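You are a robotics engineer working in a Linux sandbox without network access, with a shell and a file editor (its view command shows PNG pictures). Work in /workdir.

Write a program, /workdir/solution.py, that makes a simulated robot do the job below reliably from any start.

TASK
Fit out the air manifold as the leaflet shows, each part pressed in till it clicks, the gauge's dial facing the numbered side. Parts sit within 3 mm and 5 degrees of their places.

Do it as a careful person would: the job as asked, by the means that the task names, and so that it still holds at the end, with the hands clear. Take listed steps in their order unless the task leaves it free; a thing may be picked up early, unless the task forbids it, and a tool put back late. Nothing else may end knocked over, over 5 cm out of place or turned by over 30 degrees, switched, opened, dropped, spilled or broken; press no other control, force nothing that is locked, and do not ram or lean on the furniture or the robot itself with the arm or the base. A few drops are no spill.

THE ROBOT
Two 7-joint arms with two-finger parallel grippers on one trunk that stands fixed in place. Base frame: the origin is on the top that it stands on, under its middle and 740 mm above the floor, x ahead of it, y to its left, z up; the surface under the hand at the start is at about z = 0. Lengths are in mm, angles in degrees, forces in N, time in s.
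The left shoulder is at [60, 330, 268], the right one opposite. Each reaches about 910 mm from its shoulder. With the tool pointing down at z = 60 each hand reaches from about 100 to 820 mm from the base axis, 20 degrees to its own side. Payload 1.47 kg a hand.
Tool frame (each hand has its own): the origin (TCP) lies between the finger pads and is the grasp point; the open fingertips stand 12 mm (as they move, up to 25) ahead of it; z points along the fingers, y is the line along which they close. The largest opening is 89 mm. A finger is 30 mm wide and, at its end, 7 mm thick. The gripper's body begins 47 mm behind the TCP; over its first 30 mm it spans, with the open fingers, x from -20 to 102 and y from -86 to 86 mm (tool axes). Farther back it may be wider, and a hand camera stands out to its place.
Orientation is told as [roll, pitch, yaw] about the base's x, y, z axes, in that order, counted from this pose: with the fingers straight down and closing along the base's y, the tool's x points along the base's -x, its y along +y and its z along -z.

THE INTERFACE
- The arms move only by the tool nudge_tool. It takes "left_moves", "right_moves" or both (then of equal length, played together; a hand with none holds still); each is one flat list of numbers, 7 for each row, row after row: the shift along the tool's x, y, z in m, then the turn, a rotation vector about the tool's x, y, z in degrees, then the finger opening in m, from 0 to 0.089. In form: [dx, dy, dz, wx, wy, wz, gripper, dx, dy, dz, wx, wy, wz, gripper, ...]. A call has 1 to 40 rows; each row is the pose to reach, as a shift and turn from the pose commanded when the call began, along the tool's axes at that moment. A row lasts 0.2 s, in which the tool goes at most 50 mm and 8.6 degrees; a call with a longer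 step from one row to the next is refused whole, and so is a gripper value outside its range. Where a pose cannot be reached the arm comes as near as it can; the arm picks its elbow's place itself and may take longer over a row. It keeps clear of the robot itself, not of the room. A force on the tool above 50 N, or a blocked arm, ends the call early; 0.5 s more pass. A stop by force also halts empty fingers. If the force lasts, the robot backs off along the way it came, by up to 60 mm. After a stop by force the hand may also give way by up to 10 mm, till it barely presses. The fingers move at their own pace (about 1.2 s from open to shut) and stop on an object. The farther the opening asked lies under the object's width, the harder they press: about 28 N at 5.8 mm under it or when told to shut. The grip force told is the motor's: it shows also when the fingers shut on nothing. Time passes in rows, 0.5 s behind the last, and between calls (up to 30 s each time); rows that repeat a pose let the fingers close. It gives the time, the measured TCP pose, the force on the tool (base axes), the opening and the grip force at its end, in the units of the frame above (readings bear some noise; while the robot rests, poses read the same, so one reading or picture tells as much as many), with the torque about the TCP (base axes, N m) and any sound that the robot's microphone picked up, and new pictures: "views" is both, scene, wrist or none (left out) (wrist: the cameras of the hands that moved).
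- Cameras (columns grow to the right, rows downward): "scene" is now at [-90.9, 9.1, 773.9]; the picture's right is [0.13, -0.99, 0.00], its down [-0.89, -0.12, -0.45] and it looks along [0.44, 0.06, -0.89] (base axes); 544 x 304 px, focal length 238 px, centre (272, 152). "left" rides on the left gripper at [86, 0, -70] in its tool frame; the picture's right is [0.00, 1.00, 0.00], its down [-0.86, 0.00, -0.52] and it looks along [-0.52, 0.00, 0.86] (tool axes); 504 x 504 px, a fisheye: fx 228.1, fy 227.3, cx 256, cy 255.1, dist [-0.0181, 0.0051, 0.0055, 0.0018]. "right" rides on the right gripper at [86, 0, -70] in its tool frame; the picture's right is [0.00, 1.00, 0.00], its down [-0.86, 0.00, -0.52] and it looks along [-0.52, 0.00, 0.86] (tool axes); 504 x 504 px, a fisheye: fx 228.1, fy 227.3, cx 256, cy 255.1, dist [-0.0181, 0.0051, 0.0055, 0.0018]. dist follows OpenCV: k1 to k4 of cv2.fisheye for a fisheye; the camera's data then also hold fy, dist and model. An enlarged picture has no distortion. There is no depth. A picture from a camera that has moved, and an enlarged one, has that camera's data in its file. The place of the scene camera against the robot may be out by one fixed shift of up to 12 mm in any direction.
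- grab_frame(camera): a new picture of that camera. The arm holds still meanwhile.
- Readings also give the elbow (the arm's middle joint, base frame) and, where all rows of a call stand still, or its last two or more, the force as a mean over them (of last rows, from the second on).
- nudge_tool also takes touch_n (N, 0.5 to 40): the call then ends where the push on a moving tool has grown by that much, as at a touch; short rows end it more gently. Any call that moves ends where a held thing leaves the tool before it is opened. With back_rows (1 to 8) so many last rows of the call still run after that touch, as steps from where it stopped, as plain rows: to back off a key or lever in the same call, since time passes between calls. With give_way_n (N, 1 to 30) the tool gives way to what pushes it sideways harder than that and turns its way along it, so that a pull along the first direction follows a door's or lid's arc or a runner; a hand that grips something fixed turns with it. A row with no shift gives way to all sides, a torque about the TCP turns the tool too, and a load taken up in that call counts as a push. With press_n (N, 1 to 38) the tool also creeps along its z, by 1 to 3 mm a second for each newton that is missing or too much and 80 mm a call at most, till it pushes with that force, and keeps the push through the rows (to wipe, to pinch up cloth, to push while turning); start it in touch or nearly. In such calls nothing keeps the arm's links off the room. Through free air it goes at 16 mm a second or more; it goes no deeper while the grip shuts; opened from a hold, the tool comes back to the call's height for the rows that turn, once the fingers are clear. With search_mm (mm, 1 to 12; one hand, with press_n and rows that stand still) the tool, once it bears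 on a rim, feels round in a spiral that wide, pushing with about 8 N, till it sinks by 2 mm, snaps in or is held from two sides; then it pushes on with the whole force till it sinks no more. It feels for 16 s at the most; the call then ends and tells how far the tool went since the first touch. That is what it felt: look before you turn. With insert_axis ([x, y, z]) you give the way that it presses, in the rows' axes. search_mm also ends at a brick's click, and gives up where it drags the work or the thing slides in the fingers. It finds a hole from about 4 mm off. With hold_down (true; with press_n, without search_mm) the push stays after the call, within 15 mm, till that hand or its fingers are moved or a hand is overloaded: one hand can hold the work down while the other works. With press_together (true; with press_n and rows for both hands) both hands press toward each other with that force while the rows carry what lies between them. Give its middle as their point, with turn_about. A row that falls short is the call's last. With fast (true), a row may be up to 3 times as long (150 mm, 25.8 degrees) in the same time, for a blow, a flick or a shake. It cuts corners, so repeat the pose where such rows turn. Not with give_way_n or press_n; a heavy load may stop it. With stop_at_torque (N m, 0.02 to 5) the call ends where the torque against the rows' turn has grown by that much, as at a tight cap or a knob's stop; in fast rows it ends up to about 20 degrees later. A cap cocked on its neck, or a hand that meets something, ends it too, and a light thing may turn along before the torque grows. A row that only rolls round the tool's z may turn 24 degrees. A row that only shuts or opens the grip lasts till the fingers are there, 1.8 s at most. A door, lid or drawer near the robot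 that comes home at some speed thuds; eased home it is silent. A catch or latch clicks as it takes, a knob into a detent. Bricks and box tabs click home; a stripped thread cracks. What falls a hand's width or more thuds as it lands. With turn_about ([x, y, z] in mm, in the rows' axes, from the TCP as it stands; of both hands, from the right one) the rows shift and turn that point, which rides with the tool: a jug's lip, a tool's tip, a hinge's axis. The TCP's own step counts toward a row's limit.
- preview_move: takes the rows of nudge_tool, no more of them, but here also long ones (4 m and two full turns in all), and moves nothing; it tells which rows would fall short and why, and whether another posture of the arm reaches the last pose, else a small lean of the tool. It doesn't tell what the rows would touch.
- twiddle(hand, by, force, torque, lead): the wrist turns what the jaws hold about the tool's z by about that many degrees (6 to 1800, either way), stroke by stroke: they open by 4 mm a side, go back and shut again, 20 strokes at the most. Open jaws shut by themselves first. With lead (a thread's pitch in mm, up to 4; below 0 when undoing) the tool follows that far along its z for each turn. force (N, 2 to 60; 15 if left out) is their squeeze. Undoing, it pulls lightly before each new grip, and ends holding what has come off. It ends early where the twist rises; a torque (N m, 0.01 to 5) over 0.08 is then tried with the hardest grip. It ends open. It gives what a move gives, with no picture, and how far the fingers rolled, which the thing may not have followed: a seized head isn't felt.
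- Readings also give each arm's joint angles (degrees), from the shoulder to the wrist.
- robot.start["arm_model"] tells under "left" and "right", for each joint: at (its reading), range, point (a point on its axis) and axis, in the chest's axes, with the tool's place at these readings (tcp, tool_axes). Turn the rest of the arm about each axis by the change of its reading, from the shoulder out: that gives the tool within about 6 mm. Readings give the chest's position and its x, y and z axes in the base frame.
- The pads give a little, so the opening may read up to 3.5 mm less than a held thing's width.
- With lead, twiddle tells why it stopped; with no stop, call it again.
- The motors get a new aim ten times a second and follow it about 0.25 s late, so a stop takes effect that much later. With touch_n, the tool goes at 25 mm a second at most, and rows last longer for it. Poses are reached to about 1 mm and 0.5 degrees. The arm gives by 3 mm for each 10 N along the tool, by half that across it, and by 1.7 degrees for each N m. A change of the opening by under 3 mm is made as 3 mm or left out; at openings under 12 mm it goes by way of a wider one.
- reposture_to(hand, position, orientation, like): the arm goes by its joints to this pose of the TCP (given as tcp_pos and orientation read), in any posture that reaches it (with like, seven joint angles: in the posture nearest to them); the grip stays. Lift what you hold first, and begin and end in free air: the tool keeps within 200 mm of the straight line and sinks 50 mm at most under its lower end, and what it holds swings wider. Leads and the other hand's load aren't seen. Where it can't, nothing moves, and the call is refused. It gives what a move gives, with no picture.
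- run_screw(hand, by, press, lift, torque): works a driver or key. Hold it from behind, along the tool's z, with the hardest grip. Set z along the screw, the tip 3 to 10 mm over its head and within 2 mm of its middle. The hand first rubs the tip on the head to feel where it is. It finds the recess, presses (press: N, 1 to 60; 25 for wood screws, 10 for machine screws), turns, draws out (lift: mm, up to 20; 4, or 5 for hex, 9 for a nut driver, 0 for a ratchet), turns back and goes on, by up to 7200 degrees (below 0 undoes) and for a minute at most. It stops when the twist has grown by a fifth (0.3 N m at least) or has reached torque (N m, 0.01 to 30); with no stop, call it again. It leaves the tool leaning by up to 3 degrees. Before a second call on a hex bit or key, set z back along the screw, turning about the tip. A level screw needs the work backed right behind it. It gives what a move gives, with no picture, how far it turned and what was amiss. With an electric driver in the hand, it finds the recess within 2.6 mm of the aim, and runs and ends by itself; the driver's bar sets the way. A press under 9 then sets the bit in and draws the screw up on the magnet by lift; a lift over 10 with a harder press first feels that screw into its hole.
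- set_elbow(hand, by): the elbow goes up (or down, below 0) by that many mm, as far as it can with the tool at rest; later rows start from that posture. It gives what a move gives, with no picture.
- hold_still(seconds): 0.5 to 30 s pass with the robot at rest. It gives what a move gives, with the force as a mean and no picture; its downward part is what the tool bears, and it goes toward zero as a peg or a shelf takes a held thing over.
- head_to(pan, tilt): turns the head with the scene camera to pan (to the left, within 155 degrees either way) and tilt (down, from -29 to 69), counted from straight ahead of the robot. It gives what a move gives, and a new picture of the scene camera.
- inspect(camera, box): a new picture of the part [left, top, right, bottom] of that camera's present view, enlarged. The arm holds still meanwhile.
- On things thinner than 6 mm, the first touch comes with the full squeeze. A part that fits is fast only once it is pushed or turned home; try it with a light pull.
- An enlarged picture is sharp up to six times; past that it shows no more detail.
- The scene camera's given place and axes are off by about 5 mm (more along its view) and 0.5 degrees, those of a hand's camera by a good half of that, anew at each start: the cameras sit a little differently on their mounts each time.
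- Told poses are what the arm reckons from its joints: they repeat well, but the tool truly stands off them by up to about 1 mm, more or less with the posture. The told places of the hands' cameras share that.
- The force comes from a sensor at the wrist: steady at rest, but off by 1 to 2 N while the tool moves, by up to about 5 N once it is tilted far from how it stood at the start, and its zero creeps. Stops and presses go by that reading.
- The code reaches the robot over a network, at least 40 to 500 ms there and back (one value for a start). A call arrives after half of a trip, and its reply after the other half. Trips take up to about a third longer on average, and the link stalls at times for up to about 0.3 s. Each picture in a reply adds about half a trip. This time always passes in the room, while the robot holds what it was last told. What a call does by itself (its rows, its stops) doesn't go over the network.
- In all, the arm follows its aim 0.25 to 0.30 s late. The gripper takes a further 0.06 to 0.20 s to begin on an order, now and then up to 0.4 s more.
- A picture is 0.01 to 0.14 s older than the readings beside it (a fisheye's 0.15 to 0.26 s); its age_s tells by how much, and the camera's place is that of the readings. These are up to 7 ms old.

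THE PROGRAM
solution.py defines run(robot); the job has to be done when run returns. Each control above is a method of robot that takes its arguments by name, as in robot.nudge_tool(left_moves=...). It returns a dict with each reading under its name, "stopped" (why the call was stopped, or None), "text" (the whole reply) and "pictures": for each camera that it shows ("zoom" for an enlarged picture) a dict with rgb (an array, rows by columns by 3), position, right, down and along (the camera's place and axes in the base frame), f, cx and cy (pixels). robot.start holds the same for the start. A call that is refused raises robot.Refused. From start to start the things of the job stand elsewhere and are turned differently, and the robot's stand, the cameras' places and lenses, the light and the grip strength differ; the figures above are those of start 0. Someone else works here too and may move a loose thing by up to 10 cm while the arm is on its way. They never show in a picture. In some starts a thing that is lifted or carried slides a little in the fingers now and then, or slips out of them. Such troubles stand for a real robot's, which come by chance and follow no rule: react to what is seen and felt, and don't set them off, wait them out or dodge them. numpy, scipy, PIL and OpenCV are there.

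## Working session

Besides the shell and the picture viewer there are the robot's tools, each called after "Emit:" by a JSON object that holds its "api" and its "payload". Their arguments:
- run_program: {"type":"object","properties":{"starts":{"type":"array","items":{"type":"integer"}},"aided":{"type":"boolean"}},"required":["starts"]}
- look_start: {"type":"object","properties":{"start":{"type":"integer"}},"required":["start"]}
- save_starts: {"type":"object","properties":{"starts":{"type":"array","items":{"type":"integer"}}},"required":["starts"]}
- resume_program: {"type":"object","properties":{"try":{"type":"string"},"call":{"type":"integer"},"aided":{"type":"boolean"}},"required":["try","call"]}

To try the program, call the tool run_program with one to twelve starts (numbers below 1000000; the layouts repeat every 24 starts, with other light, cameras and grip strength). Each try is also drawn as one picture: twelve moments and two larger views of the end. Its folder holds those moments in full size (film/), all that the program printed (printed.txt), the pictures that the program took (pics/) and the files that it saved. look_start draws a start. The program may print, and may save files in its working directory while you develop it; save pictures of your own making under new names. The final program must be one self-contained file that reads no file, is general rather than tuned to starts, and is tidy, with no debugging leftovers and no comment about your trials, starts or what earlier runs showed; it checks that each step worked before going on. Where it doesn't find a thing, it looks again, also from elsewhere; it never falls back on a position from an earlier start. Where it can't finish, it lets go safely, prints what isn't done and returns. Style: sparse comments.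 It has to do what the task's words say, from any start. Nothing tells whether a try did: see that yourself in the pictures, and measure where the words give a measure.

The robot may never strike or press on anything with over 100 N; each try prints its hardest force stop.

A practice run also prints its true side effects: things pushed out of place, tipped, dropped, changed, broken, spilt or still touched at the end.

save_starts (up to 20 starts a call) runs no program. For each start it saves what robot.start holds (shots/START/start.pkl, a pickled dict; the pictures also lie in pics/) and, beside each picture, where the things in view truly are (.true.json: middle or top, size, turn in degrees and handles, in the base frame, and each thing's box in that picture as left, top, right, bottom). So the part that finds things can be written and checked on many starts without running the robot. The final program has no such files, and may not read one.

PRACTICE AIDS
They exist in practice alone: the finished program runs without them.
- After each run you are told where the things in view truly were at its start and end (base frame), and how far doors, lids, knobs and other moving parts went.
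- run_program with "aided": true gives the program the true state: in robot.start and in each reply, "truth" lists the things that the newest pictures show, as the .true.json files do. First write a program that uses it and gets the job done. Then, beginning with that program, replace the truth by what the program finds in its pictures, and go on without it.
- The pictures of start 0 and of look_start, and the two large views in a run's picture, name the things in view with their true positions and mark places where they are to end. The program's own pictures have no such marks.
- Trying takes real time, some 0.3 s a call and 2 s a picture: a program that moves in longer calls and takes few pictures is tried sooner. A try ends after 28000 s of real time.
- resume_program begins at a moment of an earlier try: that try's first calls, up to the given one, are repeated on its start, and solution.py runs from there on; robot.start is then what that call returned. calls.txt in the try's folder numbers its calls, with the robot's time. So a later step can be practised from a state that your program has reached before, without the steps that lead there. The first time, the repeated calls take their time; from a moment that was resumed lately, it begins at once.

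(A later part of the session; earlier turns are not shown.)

```bash
cd /workdir; wc -l src/*.py; cat dev/mk.sh; grep -n "#DEV" src/*.py | wc -l; cat src/a_geom.py src/b_body.py
```

```text
   158 src/a_geom.py
   156 src/b_body.py
   211 src/c_shape.py
   208 src/d_view.py
   218 src/d_wfind.py
   199 src/d_xroom.py
   335 src/e_hand.py
   649 src/f_job.py
  2134 total
#!/bin/bash
cd /workdir; (cat src/*.py dev/rec.py dev/main1.py; echo "ORDER=${1:-list(range(15))}") > solution.py; python3 -c "import ast;ast.parse(open('solution.py').read())"
33
"""Fits out the air manifold as its leaflet shows: cartridges, collets, plugs, then the gauge."""
import copy
import heapq
from collections import namedtuple
from contextlib import contextmanager, suppress

import cv2
import numpy as np
from scipy.optimize import least_squares
from scipy.spatial import cKDTree
from scipy.spatial.transform import Rotation

HANDS = ("left", "right")
EX, EY, EZ = np.eye(3)
DOWN = np.diag([-1.0, 1.0, -1.0])


class Trouble(Exception):
    """A step did not work; the caller looks again or gives up."""


class Refusal(Trouble):
    """The robot would not carry out a call."""


class Lost(Trouble):
    """A held part is gone from the fingers."""

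    def __init__(self, text, place):
        super().__init__(text)
        self.place = place


class Moved(Trouble):
    """The block is no longer where it was measured."""


# A picture that shows too little may also fail in the arithmetic.
FAILURES = (Trouble, ArithmeticError, LookupError, ValueError, cv2.error)


@contextmanager
def excused():
    """Lets one of several attempts fail, unless it lost a part."""
    try:
        yield
    except Lost:
        raise
    except Trouble:
        log("   excused:", traceback.format_exc(0).strip()[-110:])  #DEV
        pass


# ---------------------------------------------------------------- geometry

def unit(v):
    v = np.asarray(v, float)
    return v / (np.linalg.norm(v, axis=-1, keepdims=True) + 1e-12)


def norm(v):
    return np.linalg.norm(v, axis=-1)


def turn(vector):
    return Rotation.from_rotvec(np.asarray(vector, float), degrees=True).as_matrix()


def turn_vector(R):
    return Rotation.from_matrix(R).as_rotvec(degrees=True)


def angle(a, b):
    return np.degrees(np.arccos(np.clip(np.sum(unit(a) * unit(b), -1), -1, 1)))


def pose(p=(0, 0, 0), R=np.eye(3)):
    T = np.eye(4)
    T[:3, :3], T[:3, 3] = R, p
    return T


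def inverse(T):
    return pose(-T[:3, :3].T @ T[:3, 3], T[:3, :3].T)


def apply(T, points):
    return np.asarray(points, float) @ np.swapaxes(T[..., :3, :3], -1, -2) + (
        T[:3, 3] if T.ndim == 2 else T[..., None, :3, 3])


def shifted(T, offset):
    return pose(T[:3, 3] + offset, T[:3, :3])


def axes(z, x):
    z = unit(z)
    x = unit(x - z * np.dot(x, z))
    return np.column_stack([x, np.cross(z, x), z])


def heading(degrees):
    a = np.radians(degrees)
    return np.stack([np.cos(a), np.sin(a), np.zeros_like(a)], -1)


def yaw_of(v):
    return float(np.degrees(np.arctan2(v[1], v[0])))


def tool_down(yaw, tilt=0.0):
    return turn(EZ * yaw) @ DOWN @ turn(EY * tilt)


def swing(a, b):
    """The shortest turn from one direction to another."""
    return turn(unit(np.cross(a, b)) * angle(a, b))


class Box:
    """A box whose edges along its own z are rounded, so that it also serves as a cylinder."""

    def __init__(self, T, half, radius=0.0, margin=0.0):
        self.T, self.half, self.radius, self.margin = T, np.array(half, float), radius, margin
        extent = np.abs(T[:3, :3]) @ self.half + margin
        self.low, self.high = T[:3, 3] - extent, T[:3, 3] + extent

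    def distance(self, points):
        d = np.abs((points - self.T[:3, 3]) @ self.T[:3, :3]) - self.half
        x, y = d[..., 0] + self.radius, d[..., 1] + self.radius
        side = np.hypot(np.maximum(x, 0), np.maximum(y, 0)) + np.minimum(np.maximum(x, y), 0) - self.radius
        z = d[..., 2]
        outside = np.hypot(np.maximum(side, 0), np.maximum(z, 0))
        return outside + np.minimum(np.maximum(side, z), 0) - self.margin


def slab(T, half_x, half_y, low, high, radius=0.0, margin=0.0):
    return Box(T @ pose((0, 0, (low + high) / 2)), (half_x, half_y, (high - low) / 2), radius, margin)


def rod(T, radius, low, high, margin=0.0):
    return slab(T, radius, radius, low, high, radius, margin)


def box_gap(spheres, boxes, far=30.0):
    """The least distance, up to `far`, from each set of spheres to the boxes."""
    flat = spheres.reshape(-1, 4)
    low, high = flat[:, :3] - flat[:, 3:] - far, flat[:, :3] + flat[:, 3:] + far
    lowest, highest = low.min(0), high.max(0)
    gap = np.full(len(flat), far)
    for box in boxes:
        if (box.high > lowest).all() and (box.low < highest).all():
            near = np.flatnonzero(low[:, 2] < box.high[2])
            near = near[(low[near, :2] < box.high[:2]).all(1) & (high[near] > box.low).all(1)]
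            gap[near] = np.minimum(gap[near], box.distance(flat[near, :3]) - flat[near, 3])
    return gap.reshape(spheres.shape[:-1]).min(-1)


# ---------------------------------------------------------------- the robot's body

def chain(radius, count, a, b, end_radius=None):
    return np.linspace((*a, radius), (*b, end_radius or radius), count)


def carried(T, spheres):
    return np.concatenate([apply(T, spheres[:, :3]), np.broadcast_to(spheres[:, 3:], (len(T), len(spheres), 1))], -1)


def sphere_gap(A, B):
    centres = (A[..., :3] ** 2).sum(-1)[..., None] + (B[..., :3] ** 2).sum(-1)[:, None] \
        - 2 * A[..., :3] @ B[..., :3].transpose(0, 2, 1)
    return (np.sqrt(np.maximum(centres, 0)) - A[..., 3:] - B[:, None, :, 3]).min((1, 2))


# Spheres (x, y, z, radius) on links 1 to 6 of the right arm, from its shoulder, all joints at zero.
LINKS = [
    np.vstack([chain(48, 2, (0, 0, -80), (0, 0, -40)), chain(50, 3, (0, -8, 0), (0, 50, 0))]),
    np.vstack([chain(50, 4, (0, 78, -5), (0, 78, 105)), chain(47, 2, (0, 40, 105), (0, 0, 105)),
               chain(43, 2, (0, 0, 145), (0, 0, 185))]),
    np.vstack([chain(44, 3, (0, 0, 220), (52, 0, 293)), chain(44, 2, (52, 32, 293), (52, -40, 293))]),
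    np.vstack([chain(45, 4, (52, -78, 293), (-25, -78, 405)), chain(45, 2, (-25, -40, 405), (-25, 0, 405)),
               chain(41, 1, (-25, 0, 450), (-25, 0, 450))]),
    np.vstack([chain(41, 2, (-25, 0, 485), (-25, 0, 520)), chain(34, 3, (-25, -35, 560), (-25, -50, 630))]),
    np.vstack([chain(40, 2, (-25, -42, 635), (-25, 18, 635)), chain(42, 2, (-63, 0, 635), (-101, 0, 630)),
               chain(40, 2, (-101, 0, 670), (-101, 0, 710))]),
]
# Spheres on the gripper's body and camera, in the tool frame.
PALM = np.vstack(
    [chain(r, 3, (0, r - 52, z), (0, 52 - r, z)) for r, z in ((29, -73), (33, -100), (37, -128))]
    + [chain(12, 4, (x, -38, -56), (x, 38, -56)) for x in (-14, 14)]
    + [chain(20, 2, (-42, 0, -88), (-42, 0, -102)), chain(9, 4, (42, 0, -110), (72, 0, -86)),
       [(86, 0, -74, 25)], chain(13, 2, (0, -42, -163), (0, 42, -163))])
CAMERA = pose((86, 0, -70), turn(EY * -31.15) @ turn(EZ * 90))
SIGHT = turn(EY * -15) @ EZ  # from the camera, the middle of what the fingers leave free
PAD = 15.0  # half the width of a finger
YIELD = 0.5  # the most that the arm gives along the tool, in mm for each newton
Plan = namedtuple("Plan", "cost way q")


def tip_depth(opening):
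    """How far the fingertips stand ahead of the TCP: the linkage swings on a 55 mm arm."""
    return np.sqrt(55.0 ** 2 - (opening / 2 - 9) ** 2) - 30.2


def finger_spheres(opening):
    y, z = opening / 2, tip_depth(opening)
    one = np.vstack(
        [chain(0.5, 7, (-13.5, y + dy, z - 0.5), (13.5, y + dy, z - 0.5)) for dy in (0.5, 6.5)]
        + [chain(3.5, 5, (-11.5, y + 3.5, z - dz), (11.5, y + 3.5, z - dz)) for dz in (5, 13, 23, 35)]
        + [chain(6, 3, (0, y + 6, z - 14), (0, y + 7, z - 36)),
           chain(14, 3, (0, y + 10, z - 50), (0, y + 29, z - 76))])
    return np.vstack([one, one * (1, -1, 1, 1)])


class Arm:
    """Kinematics of one arm, for many postures at once."""

    def __init__(self, model, chest):
        self.low, self.high = np.array(model["range"], float).T
        self._set_joints(apply(chest, model["point"]), unit(model["axis"]) @ chest[:3, :3].T)
        self.tool = chest @ pose(model["tcp"], axes(model["tool_axes"][2], np.array(model["tool_axes"][0])))
        frames = self.frames(-np.array([model["at"]], float))[0]
        self.tool = frames[6] @ self.tool
        self._set_joints(np.array([apply(F, p) for F, p in zip(frames, self.point)]),
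                         np.einsum("jab,jb->ja", frames[:, :3, :3], self.axis))
        self.shoulder = self.point[1]
        self.links = [s * (1, self.axis[0, 2].round(), 1, 1) + (*self.shoulder, 0) for s in LINKS]
        self._sample_postures()

    def _set_joints(self, point, axis):
        self.point, self.axis = point, axis
        self.skew = np.cross(np.eye(3), axis[:, None, :])

    def _sample_postures(self):
        Q = np.random.default_rng(0).uniform((-170, -95, -110, 15, -165, -70, 0), (170, 105, 110, 176, 165, 170, 0),
                                             (120000, 7))
        T = np.concatenate([self.frames(q)[:, 6] @ self.tool for q in np.split(Q, 40)])
        useful = (T[:, 0, 3] > -80) & (T[:, 2, 3] > -40) & (T[:, 2, 3] < 560)
        self.known, self.known_poses = Q[useful], T[useful]
        self.tree = cKDTree(self._key(self.known_poses))

    @staticmethod
    def _key(T):
        return np.hstack([T[:, :3, 3] - 120 * T[:, :3, 2], 130 * T[:, :3, 2]])

    def seeds(self, targets, count):
        """For each target the nearest sampled postures, their last joint turned to suit."""
        index = self.tree.query(self._key(targets), count)[1].reshape(len(targets), count)
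        Q, R, x = self.known[index], self.known_poses[index, :3, :3], targets[:, None, :3, 0]
        roll = np.degrees(np.arctan2((x * R[..., 1]).sum(-1), (x * R[..., 0]).sum(-1)))
        Q[..., 6] = np.clip(roll * np.sign(self.axis[6] @ self.tool[:3, 2]), -160, 160)
        return Q

    def frames(self, Q):
        a = np.radians(Q)[..., None, None]
        R = np.eye(3) + np.sin(a) * self.skew + (1 - np.cos(a)) * (self.skew @ self.skew)
        F = np.zeros((len(Q), 7, 4, 4))
        F[..., :3, :3], F[..., 3, 3] = R, 1
        F[..., :3, 3] = self.point - np.einsum("njab,jb->nja", R, self.point)
        for j in range(1, 7):
            F[:, j] = F[:, j - 1] @ F[:, j]
        return F

    def fk(self, q):
        return self.frames(np.array([q], float))[0, 6] @ self.tool

    def ik(self, targets, seeds, steps=40, spare=8.0):
        """Damped least squares from each seed; returns the postures and which of them arrived."""
        Q = np.array(seeds, float)
        targets = np.broadcast_to(targets, (len(Q), 4, 4))
        active = np.arange(len(Q))
        low, high = self.low + spare, self.high - spare
        for _ in range(steps):
            F = self.frames(Q[active])
            T, goal = F[:, 6] @ self.tool, targets[active]
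            twist = Rotation.from_matrix(goal[:, :3, :3] @ T[:, :3, :3].transpose(0, 2, 1)).as_rotvec()
            error = np.hstack([goal[:, :3, 3] - T[:, :3, 3], 200 * twist])
            busy = norm(error) > 0.2
            active, F, T, error = active[busy], F[busy], T[busy], error[busy]
            if not len(active):
                break
            axis = np.einsum("njab,jb->nja", F[..., :3, :3], self.axis)
            point = np.einsum("njab,jb->nja", F[..., :3, :3], self.point) + F[..., :3, 3]
            J = np.concatenate([np.cross(axis, T[:, None, :3, 3] - point), 200 * axis], -1)
            push = np.einsum("njk,nk->nj", J, error)
            J[((Q[active] <= low) & (push < 0)) | ((Q[active] >= high) & (push > 0))] = 0
            H = J.transpose(0, 2, 1) @ J + 100 * np.eye(6)
            step = np.degrees(J @ np.linalg.solve(H, error[..., None]))[..., 0]
            step *= np.minimum(1, 25 / (np.abs(step).max(1, keepdims=True) + 1e-9))
            Q[active] = np.clip(Q[active] + step, low, high)
        arrived = np.ones(len(Q), bool)
        arrived[active] = False
        return Q, arrived

    def link_spheres(self, F):
        return [carried(F[:, j], s) for j, s in enumerate(self.links)]


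def trunk_boxes(arms):
    lean = pose((-10, 0, 110), turn(EY * -13.4))
    boxes = [rod(pose(), 50, 0, 90), slab(pose((-28, 0, 0)), 99, 31, 88, 112, 8), slab(lean, 27, 19, -10, 640),
             slab(pose((-115, 0, 0)), 60, 55, 720, 820)]
    for arm in arms:
        foot = pose((*arm.shoulder[:2], 0))
        boxes += [rod(foot, 47, 0, 200), rod(foot, 64, 0, 12), slab(shifted(foot, -70 * EX), 30, 28, 0, 65)]
    return boxes


def keep_out_boxes(arms):
    """The space around the arms' feet that the robot's controller keeps the tools out of."""
    feet = [pose((*arm.shoulder[:2] + (13, 0), 0)) for arm in arms]
    return [box for foot in feet for box in (rod(foot, 60, 0, 200), rod(foot, 69, 54, 80))]
```

```bash
cd /workdir; cat src/c_shape.py src/d_view.py
```

```text
# ---------------------------------------------------------------- the shapes of things

ANY, BRASS, BLUE, ORANGE, YELLOW, BRONZE, RED, STEEL, BLACK, PAPER = range(10)


def circle(radius, height, spacing):
    around = heading(np.linspace(0, 360, int(2 * np.pi * radius / spacing) + 4, endpoint=False))
    return radius * around + height * EZ, np.cross(EZ, around)


class Turned:
    """A body of revolution. Each corner of its outline is (radius, height, paint up to the next corner),
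    with a last 0 where the corner shows only as part of the silhouette."""

    def __init__(self, *outline, T=np.eye(4)):
        self.T = T
        self.corners = np.array([c[:2] for c in outline], float)
        self.sides = np.roll(self.corners, -1, 0) - self.corners
        self.normals = unit(self.sides[:, ::-1] * (1, -1))
        rims = []
        for i, corner in enumerate(outline):
            if corner[0]:
                points, along = circle(*corner[:2], 2.0)
                faces = [n[0] * np.cross(along, EZ) + n[1] * EZ for n in self.normals[[i - 1, i]]]
                rims.append((points, along, np.stack(faces, 1), np.full(len(points), len(corner) == 3)))
        self.rims = [np.concatenate(r) for r in zip(*rims)]
        spots = []
        for corner, side, normal, (_, _, paint, *_) in zip(self.corners, self.sides, self.normals, outline):
            count = int(round(norm(side) / 3.5))
            for share in (np.arange(count) + 0.5) / max(count, 1) if paint else ():
                points, along = circle(*corner + share * side, 3.5)
                spots.append(np.c_[points, normal[0] * np.cross(along, EZ) + normal[1] * EZ, [paint] * len(points)])
        self.spots = np.vstack(spots)
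        tenths = np.round(self.corners * 10 + (0, 20)).astype(np.int32)
        section = cv2.fillPoly(np.zeros(tenths.max(0)[::-1] + 20, "u1"), [tenths], 1)
        self.solid = cv2.erode(section, np.ones((3, 3))) > 0

    def contains(self, points):
        row = np.clip(points[..., 2] * 10 + 20.5, 0, self.solid.shape[0] - 1).astype(int)
        return self.solid[row, np.minimum(norm(points[..., :2]) * 10 + 0.5, self.solid.shape[1] - 1).astype(int)]

    def edges(self, eye):
        points, along, faces, crisp = self.rims
        shown = crisp | (np.einsum("nfk,nk->nf", faces, eye - points).prod(1) < 0)
        points, along = [points[shown]], [along[shown]]
        for (r, h), side, (out, up) in zip(self.corners, self.sides, self.normals):
            facing = (r - up / max(out, 1e-6) * (eye[2] - h)) / (norm(eye[:2]) + 1e-6)
            if out > 0.5 and abs(facing) < 1 and side[1] > 2:
                share = (np.arange(side[1] // 1.5) + 0.5)[:, None] / (side[1] // 1.5)
                for radial in heading(yaw_of(eye) + np.degrees(np.arccos(facing)) * np.array([1, -1])):
                    line = side[0] * radial + side[1] * EZ
                    points.append(r * radial + h * EZ + share * line)
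                    along.append(np.tile(unit(line), (len(share), 1)))
        return np.vstack(points), np.vstack(along)


class Plate:
    """A box seen from above: the outline of its top face, and holes (x, y, radius) in it."""

    def __init__(self, half_x, half_y, height, paint, holes=(), spacing=4.0, T=np.eye(4)):
        self.T, self.box = T, slab(pose(), half_x, half_y, 0, height)
        rims = [(points + (x, y, 0), along) for x, y, r in holes for points, along in [circle(r, height, spacing / 2)]]
        for along, across, length, offset in ((EX, EY, half_x, half_y), (EY, EX, half_y, half_x)):
            line = np.linspace(5 - length, length - 5, int(2 * length / spacing))[:, None] * along + height * EZ
            rims += [(line + s * offset * across, np.tile(along, (len(line), 1))) for s in (1, -1)]
        self.rims = [np.vstack(r) for r in zip(*rims)]
        grid = np.stack(np.meshgrid(*(np.linspace(4 - h, h - 4, int(h / spacing) + 2) for h in (half_x, half_y))), -1)
        grid = grid.reshape(-1, 2)
        for x, y, r in holes:
            grid = grid[norm(grid - (x, y)) > r + 2]
        self.spots = np.c_[grid, np.tile((height, 0, 0, 1, paint), (len(grid), 1))]

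    def contains(self, points):
        return (np.abs(points - self.box.T[:3, 3]) < self.box.half - 0.2).all(-1)

    def edges(self, eye):
        return self.rims


Features = namedtuple("Features", "edges along spots paints")


def features(bodies, T, eye):
    """The edge points and the painted spots of the bodies that face the eye unhidden, in the base frame."""
    frames = [T @ body.T for body in bodies]
    edges, along, spots, paints = [], [], [], []
    for body, F in zip(bodies, frames):
        own_eye = apply(inverse(F), eye)
        points, tangents = body.edges(own_eye)
        squarely = (unit(own_eye - body.spots[:, :3]) * body.spots[:, 3:6]).sum(1)
        facing = body.spots[squarely > np.where(body.spots[:, 6] == STEEL, 0.8 * squarely.max(), 0.35)]
        edges.append(apply(F, points))
        along.append(tangents @ F[:3, :3].T)
        spots.append(apply(F, facing[:, :3]))
        paints.append(facing[:, 6].astype(int))
    edges, along, spots, paints = map(np.concatenate, (edges, along, spots, paints))
    points = np.vstack([edges, spots])
    rays = points[:, None] + unit(eye - points)[:, None] * np.geomspace(0.6, 45, 16)[:, None]
    seen = ~np.any([body.contains(apply(inverse(F), rays)).any(1) for body, F in zip(bodies, frames)], 0)
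    edge_seen, spot_seen = seen[:len(edges)], seen[len(edges):]
    return Features(edges[edge_seen], along[edge_seen], spots[spot_seen], paints[spot_seen])


def cartridge(r):
    return [Turned((r - 2.5, 0, ANY, 0), (r - 1.65, 0.7, BRASS), (r - 1.65, 2.8, ANY), (r - 1.65, 4.7, BRASS),
                   (r - 1.65, 8.2, ANY), (r - 1.65, 10.2, BRASS), (r - 1.65, 13.7, BRASS, 0), (r, 13.7, BRASS),
                   (r, 22.6, ANY), (r - 0.4, 23, BRASS, 0), (r - 3.75, 23, ANY), (r - 4.55, 21.9, BRASS),
                   (r - 4.55, 13, ANY), (r - 6.65, 11.6, BRASS), (r - 6.65, 0, BRASS))]


def collet(r, paint):
    return [Turned((r - 3.2, 0, ANY, 0), (r - 2.3, 1.3, BRASS), (r - 2.3, 9.2, ANY, 0), (r, 9.2, paint),
                   (r, 16.2, ANY), (r - 0.8, 17, paint), (r - 3.3, 17, ANY), (r - 4.45, 15.8, paint),
                   (r - 4.45, 9, BRASS), (r - 4.45, 0, ANY))]


def lying(tilt, height, middle, roll=0):
    return pose((0, 0, height), turn(EY * tilt) @ turn(EZ * roll)) @ pose((0, 0, -middle))


class Kind:
    """One sort of part. Its origin is the foot of its stem, and its z points to its head.

    `solids` are (radius, from, to), the stem first. Taken from the head's end, the fingertips reach down to
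    `hold` and close to `width`. `rests` are the ways it lies about, `upsets` those after a fall.
    `seat` is the height of its foot when fitted, and `mouth` that of the hole it goes into."""

    def __init__(self, name, bodies, paint, solids, hold, width, rests, upsets, seat, mouth):
        self.name, self.bodies, self.paint, self.solids = name, bodies, paint, solids
        self.hold, self.width, self.seat, self.mouth = hold, width, seat, mouth
        self.rests, self.upsets = rests, upsets
        self.neck, self.length = solids[0][2], solids[-1][2]
        self.middle = EZ * self.length / 2
        self.sure = {STEEL: 0.33, BRONZE: 0.38}.get(paint, 0.44)  # the score from which a sighting is trusted
        self.skin = np.vstack([apply(body.T, np.vstack([body.rims[0], body.spots[:, :3]])) for body in bodies])

    def boxes(self, T):
        boxes = [rod(T, *solid) for solid in self.solids]
        return boxes[:-1] + [rod(T @ DIAL, 19.6, 0, 20)] if self is GAUGE else boxes


class Part:
    """A part seen on the table, or held: then `T` is its pose in the tool frame."""

    def __init__(self, kind, T, score=1.0):
        self.kind, self.T, self.score = kind, T, score
        self.spoiled, self.balked = [], []  # the grasps that failed, and the hands that did not get there
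        self.use, self.resting = "move", True
        self.doubts = 0  # how often the last look before gripping did not confirm it
        self.taken = DOWN  # how the tool was turned when it took the part up

    def middle(self):
        return apply(self.T, self.kind.middle)

    def lowest(self):
        return apply(self.T, self.kind.skin)[:, 2].min()

    def spheres(self):
        along = [chain(r, 3, (0, 0, low + min(r, (high - low) / 2)), (0, 0, high - min(r, (high - low) / 2)))
                 for r, low, high in self.kind.solids]
        return carried(self.T[None], np.vstack(along))[0]


def ring(name, bodies, paint, r, stem, neck, length, seat, mouth):
    solids = [(stem, 0, neck), (r, neck, length)]
    upsets = [lying(180, length / 2, length / 2), lying(83, r - 0.4, length / 2)]
    return Kind(name, bodies, paint, solids, neck + 0.5, 2 * r, [pose()], upsets, seat, mouth)


def plug(name, bodies, paint, solids, hold, width, rests, upsets=()):
    return Kind(name, bodies, paint, solids, hold, width, [*rests, pose((0, 0, 2))], list(upsets), 32, 55)


LARGE = ring("large cartridge", cartridge(14.05), BRASS, 14.05, 12.4, 13.7, 23, 24, 38)
SMALL = ring("small cartridge", cartridge(11.8), BRASS, 11.8, 10.15, 13.7, 23, 24, 38)
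BLUE_COLLET = ring("blue collet", collet(11.75, BLUE), BLUE, 11.75, 9.5, 9.1, 17, 38, 47)
ORANGE_COLLET = ring("orange collet", collet(9.57, ORANGE), ORANGE, 9.57, 7.3, 9.1, 17, 38, 47)
HOSE_TAIL = plug("hose tail", [
    Turned((6, 0, ANY), (7, 0, STEEL), (7, 23.4, ANY), (9, 23.4, ANY), (9, 25, ANY), (5.6, 25, STEEL),
           (5.6, 39, ANY, 0), (6.4, 39, STEEL), (5.6, 45, ANY, 0), (6.4, 45, STEEL), (5.3, 51, ANY),
           (3.85, 51, ANY), (3.85, 24, ANY, 0), (6, 22, ANY, 0))],
    STEEL, [(7, 0, 23), (9, 23, 25), (6.4, 25, 51)], 29, 12.5, [lying(96, 9, 25.5)])
STOPPER = plug("stopper", [
    Turned((0, 0, YELLOW), (5.9, 0, ANY), (7.1, 1.2, YELLOW, 0), (7.1, 23.2, YELLOW), (9.9, 23.2, YELLOW),
           (9.9, 26, ANY), (8.3, 26, YELLOW, 0), (8.3, 41, ANY, 0), (7.8, 42, YELLOW), (0, 42, ANY))],
    YELLOW, [(7, 0, 23), (9.9, 23, 26), (8.4, 26, 42)], 29, 16.8, [lying(83, 9.6, 21)], [lying(180, 21, 21)])
SILENCER = plug("silencer", [
    Turned((0, 0, BRASS), (4, 0, ANY), (5, 1, BRASS, 0), (5, 23, BRASS, 0), (8.6, 23, BRASS), (8.6, 31, ANY),
           (7.5, 31, BRONZE, 0), (5.5, 48, ANY), (4.5, 49, BRONZE, 0), (0, 49, ANY))],
    BRONZE, [(5, 0, 23), (9, 23, 31), (7.5, 31, 49)], 22, 16.5, [lying(90, 8, 24.5)])
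# The gauge's dial faces along its y.
DIAL = pose((0, -9.7, 54.3), turn(EX * -90))
GAUGE = plug("gauge", [
    Turned((0, 0, BRASS), (4, 0, ANY), (5, 1, BRASS, 0), (5, 23, BRASS, 0), (7.5, 23, BRASS), (7.5, 31, ANY),
           (4, 31, BRASS, 0), (4, 36, ANY, 0), (0, 36, ANY)),
    Turned((0, 0, BLACK), (18.2, 0, ANY), (19.7, 1.5, BLACK), (19.7, 19.5, ANY), (17.5, 19.5, PAPER), (0, 19.5, ANY),
           T=DIAL)],
    BRASS, [(5, 0, 23), (8, 23, 35), (19.6, 35, 74)], 45, 20, [lying(90, 10, 37, -90), lying(90, 10, 37, 90)],
    [lying(73, 15, 37), lying(73, 15, 37, 180)])
KINDS = (LARGE, SMALL, BLUE_COLLET, ORANGE_COLLET, HOSE_TAIL, STOPPER, SILENCER, GAUGE)

# The leaflet's steps: a kind of part and the number of its port.
STEPS = [(LARGE, 1), (LARGE, 2), (SMALL, 3), (LARGE, 4), (SMALL, 5),
         (BLUE_COLLET, 1), (BLUE_COLLET, 2), (ORANGE_COLLET, 3), (BLUE_COLLET, 4), (ORANGE_COLLET, 5),
         (HOSE_TAIL, 1), (STOPPER, 2), (HOSE_TAIL, 4), (SILENCER, 5), (GAUGE, 3)]

# The block's x runs from port 1 to port 5; its numbered side faces along -y.
PORTS, BLOCK_TOP = np.arange(-80.0, 81, 40), 38.0
BLOCK = [Plate(101.5, 21.8, BLOCK_TOP, RED, [(x, 0, r) for x, r in zip(PORTS, (13.5, 13.5, 11.4, 13.5, 11.4))])]


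# ---------------------------------------------------------------- pictures

# Hue and its spread, and the least saturation, of each coloured paint against the bare table.
HUES = {BRASS: (70, 12, 0.2), BLUE: (-116, 14, 0.2), ORANGE: (37, 11, 0.35), YELLOW: (80, 7, 0.6),
        BRONZE: (57, 7, 0.5), RED: (9, 10, 0.4)}


def ramp(x, low, high):
    return np.clip((x - low) / (high - low), 0, 1)


def blur(image, sigma):
    return cv2.GaussianBlur(image, (0, 0), sigma)


def sample(image, pixels):
    maps = pixels.astype(np.float32)
    return cv2.remap(image, maps[..., 0], maps[..., 1], cv2.INTER_LINEAR, borderMode=cv2.BORDER_CONSTANT)


class View:
    """An undistorted picture with its camera. `usable` is zero where the robot hides the room."""

    def __init__(self, picture, correction=np.eye(4), tint=None):
        self.T = correction @ pose(picture["position"], np.column_stack([picture[k] for k in ("right", "down", "along")]))
        self.eye, self.f = self.T[:3, 3], picture["f"]
        self.centre = np.array([picture["cx"], picture["cy"]]) - 0.5
        self.rgb = picture["rgb"]
        self.shade = blur(np.log(self.rgb.astype(np.float32) + 12), 0.7)
        self.chroma = -np.diff(self.shade, axis=2)
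        self.usable = np.pad(np.ones(np.subtract(self.rgb.shape[:2], 6), np.float32), 3)
        self.tint = self._commonest_tint() if tint is None else tint
        self._maps = {}

    def _commonest_tint(self):
        chroma = blur(self.chroma, 2)[::4, ::4][self.rgb[::4, ::4, 1] > 60]
        tint = np.median(chroma, 0)
        for width in (0.1, 0.05, 0.03, 0.02, 0.02):
            tint = np.average(chroma, 0, np.exp(-(norm(chroma - tint) / width) ** 2) + 1e-9)
        return tint.astype(np.float32)

    def project(self, points):
        p = (points - self.eye) @ self.T[:3, :3]
        return self.centre + self.f * p[..., :2] / np.maximum(p[..., 2:], 1.0)

    def on_level(self, pixels, height):
        rays = np.concatenate([(pixels - self.centre) / self.f, np.ones_like(pixels[..., :1])], -1) @ self.T[:3, :3].T
        return self.eye + rays * (height - self.eye[2]) / np.minimum(rays[..., 2:], -1e-3)

    def grain(self, point):
        """The size of a pixel at that point, in mm."""
        return np.dot(point - self.eye, self.T[:3, 2]) / self.f

    def sees(self, points):
        column, row = np.clip(self.project(points).round(), 0, np.subtract(self.usable.shape[::-1], 1)).astype(int).T
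        return self.usable[row, column] > 0.5

    def outline(self, points):
        """A mask of the convex hull of the points."""
        hull = cv2.convexHull(np.clip(self.project(points), -3000, 3000).round().astype(np.int32))
        return cv2.fillConvexPoly(np.zeros(self.usable.shape, "u1"), hull, 1) > 0

    def hide(self, spheres):
        ring = heading(np.arange(0, 360, 30))
        for *middle, radius in spheres:
            if np.dot(middle - self.eye, self.T[:3, 2]) > radius and norm(middle - self.eye) > 1.2 * radius:
                facing = axes(middle - self.eye, self.T[:3, 0] + 0.1 * self.T[:3, 1])
                self.usable[self.outline(middle + radius * ring @ facing.T)] = 0

    def maps(self, point, step):
        """Maps shrunk to suit a search in steps of so many mm: the sharp edges, and how well each paint fits."""
        shrink = max(1, int(round(0.7 * step / self.grain(point))))
        if shrink not in self._maps:
            def reduced(image):
                return cv2.resize(image, None, fx=1 / shrink, fy=1 / shrink, interpolation=cv2.INTER_AREA)

            sharp = self.shade - 0.8 * blur(self.shade, 2.5)
            gx, gy = cv2.Sobel(sharp, -1, 1, 0) / 8, cv2.Sobel(sharp, -1, 0, 1) / 8
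            edges = blur(np.dstack([(gx * gx - gy * gy).sum(2), 2 * (gx * gy).sum(2)]), 1.0)
            edges = reduced(blur(edges / (norm(edges)[..., None] + 0.0008), 0.3 * shrink))
            edges *= 1.3 / (norm(edges)[..., None] + 0.3)
            u, v = np.moveaxis(reduced(self.chroma) - self.tint, -1, 0)
            hue, saturation = np.degrees(np.arctan2(v, u)), np.hypot(u, v)
            light = reduced(self.shade[..., 1])
            light = light - np.median(light)
            paints = {paint: np.exp(-((hue - mean) / spread) ** 4) * ramp(saturation, 0.6 * least, least)
                      for paint, (mean, spread, least) in HUES.items()}
            glare = ramp(reduced(self.rgb[..., :2].max(2).astype(np.float32)), 235, 250) * (u < 0.2)
            paints[BRASS] = np.maximum(paints[BRASS] * ramp(saturation, 1.0, 0.7), 0.8 * glare)
            grey = ramp(saturation, 0.25, 0.12)
            span = int(13 / (shrink * self.grain(point)))
            disc = cv2.getStructuringElement(cv2.MORPH_ELLIPSE, (2 * span + 1, 2 * span + 1))
            streak = cv2.morphologyEx(blur(np.clip(-v, 0, 0.08), 1.0), cv2.MORPH_TOPHAT, disc)
            brighter = ramp(cv2.dilate(light, np.ones((span // 4 * 2 + 1,) * 2)) - blur(light, span + 1), -0.05, 0.12)
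            paints[STEEL] = grey * ramp(streak, 0.012, 0.035) * brighter
            paints[BLACK], paints[PAPER] = grey * ramp(light, 0, -0.3), grey * ramp(light, -0.3, 0)
            usable = reduced(self.usable)
            self._maps[shrink] = (shrink, np.dstack([edges * usable[..., None], usable]),
                                  {paint: (fit * usable).astype(np.float32) for paint, fit in paints.items()})
        return self._maps[shrink]

    def sharp_edges(self):
        """The pixels on edges that are too sharp to be shadows."""
        fine = blur(self.shade, 0.8)
        slope = np.sqrt((cv2.Sobel(fine, -1, 1, 0) ** 2 + cv2.Sobel(fine, -1, 0, 1) ** 2).mean(2)) / 8
        crest = slope - blur(slope, 4) > max(0.008, 2.2 * np.median(slope))
        count, labels, stats, _ = cv2.connectedComponentsWithStats((crest & (self.usable > 0)).astype("u1"))
        return (stats[:, cv2.CC_STAT_AREA] > 12)[labels] & (labels > 0)

    def normals(self, points, along):
        return unit(self.project(points + 0.05 * along) - self.project(points))[:, ::-1] * (1, -1)

    def scores(self, bodies, T, offsets, step, count=90):
        """How well the shape fits at each offset from the pose, for offsets that lie `step` mm apart."""
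        shrink, edge_map, paint_maps = self.maps(T[:3, 3] + offsets.mean(0), step)
        edges, along, spots, paints = features(bodies, T, self.eye - offsets.mean(0))
        moved = (offsets @ self.T[:3, :3]).astype(np.float32)

        def read(image, points):
            p = ((points - self.eye) @ self.T[:3, :3]).astype(np.float32)[:, None] + moved
            scale = np.float32(self.f / shrink) / np.maximum(p[..., 2], 1)
            x, y = (p[..., k] * scale + np.float32((self.centre[k] + 0.5) / shrink - 0.5) for k in (0, 1))
            return cv2.remap(image, x, y, cv2.INTER_LINEAR, borderMode=cv2.BORDER_CONSTANT)

        few = np.linspace(0, len(edges) - 1, min(count, len(edges))).astype(int)
        nx, ny = self.normals(edges[few] + offsets.mean(0), along[few]).T.astype(np.float32)
        found = read(edge_map, edges[few])
        seen = np.maximum(found[..., 2].mean(0), 0.6)
        edge = ((nx * nx - ny * ny) @ found[..., 0] + (2 * nx * ny) @ found[..., 1]) / len(few) / seen
        around = heading(np.arange(0, 360, 20)) @ self.T[:3, :3].T
        beyond = edges[(edges @ around.T).argmax(0)] + 5 * around
        colour = 1.0
        for paint in set(paints):
            points = spots[paints == paint]
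            fit = read(paint_maps[paint], points[::len(points) // 20 + 1]).mean(0) / seen
            if paint not in (BLACK, PAPER):
                fit = fit * (1 - read(paint_maps[paint], beyond).mean(0))
            colour = colour * (0.05 + 0.95 * np.minimum(fit, 1)) ** (len(points) / len(spots))
        return (0.7 * edge + 0.3) * colour

    def nearest_edges(self, points, along, reach):
        """Looks across each expected edge for a step in the picture: its pixel, the way across, and a weight."""
        pixels, across = self.project(points), self.normals(points, along)
        offsets = np.linspace(-1, 1, 41) * (2 * reach + 2)
        lines = pixels[:, None] + across[:, None] * offsets[:, None]
        forward, aside = 0.7 * across[:, None], across[:, None, ::-1] * (1, -1)
        step = norm(np.mean([sample(self.shade, lines + s * aside + forward)
                             - sample(self.shade, lines + s * aside - forward) for s in (-1.5, 0, 1.5)], 0))
        before, here, after = step[:, :-2], step[:, 1:-1], step[:, 2:]
        merit = ((here > before) & (here >= after)) * here ** 2 / (here ** 2 + 0.003)
        merit = merit * np.exp(-0.5 * (offsets[1:-1] / reach) ** 2)
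        best = (np.arange(len(points)), merit.argmax(1))
        between = 0.5 * (before - after)[best] / np.minimum(before + after - 2 * here, -1e-6)[best]
        found = offsets[1:-1][best[1]] + np.clip(between, -1, 1) * (offsets[1] - offsets[0])
        return pixels + across * found[:, None], across, merit[best]


def nudged(T, change, centre):
    """Shifts a pose by change[:3] and turns it by change[3:] about the centre."""
    R = turn(change[3:])
    return pose(centre + change[:3] + R @ (T[:3, 3] - centre), R @ T[:3, :3])


def refine(views, bodies, T, freedom, reach=1.2, centre=EZ * 15):
    """Pulls a shape's edges onto the pictures' edges. `freedom` has a row for each way that it may move:
    a shift and turn that would be no surprise. Returns the pose and the share of its edges that were found."""
    start, centre, amounts = T, apply(T, centre), np.zeros(len(freedom))
    for window in np.geomspace(reach, 0.15, 8):
        matches = []
        for view in views:
            edges, along, _, _ = features(bodies, T, view.eye)
            seen = view.sees(edges)
            if seen.sum() > np.clip(0.15 * len(seen), 8, 40):
                width = max(window / view.grain(centre), 0.8)
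                pixels, across, merit = view.nearest_edges(edges[seen], along[seen], width)
                matches.append((view, apply(inverse(T), edges[seen]), pixels, across * (merit / width)[:, None], merit))
        if not matches:
            return T, 0.0

        def misses(a):
            P = nudged(start, a @ freedom, centre)
            return np.concatenate([((v.project(apply(P, p)) - u) * n).sum(1) for v, p, u, n, _ in matches])

        base = misses(amounts)
        J = np.column_stack([(misses(amounts + 0.01 * e) - base) / 0.01 for e in np.eye(len(amounts))])
        amounts = amounts - np.linalg.solve(J.T @ J + np.eye(len(amounts)), J.T @ base + amounts)
        T = nudged(start, amounts @ freedom, centre)
    return T, float(np.concatenate([m[-1] for m in matches]).mean())


def grid(half_x, half_y, step):
    x, y = (np.arange(-(h // step), h // step + 1) * step for h in (half_x, half_y))
    return np.stack(np.meshgrid(x, y, [0.0]), -1).reshape(-1, 3)


def search(view, bodies, poses, offsets, step, count=1):
    """The best few placings of a shape, as (score, pose), that lie apart from each other."""
    scores = np.array([np.concatenate([view.scores(bodies, T, some, step) for some in
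                                       np.array_split(offsets, len(offsets) // 20000 + 1)]) for T in poses])
    best = []
    for _ in range(count):
        i, k = np.unravel_index(scores.argmax(), scores.shape)
        best.append((float(scores[i, k]), shifted(poses[i], offsets[k])))
        alike = [np.trace(T[:3, :3].T @ poses[i][:3, :3]) > 2.9 for T in poses]
        scores[np.ix_(alike, norm(offsets - offsets[k]) < 1.6 * step)] = -1
    return best
```

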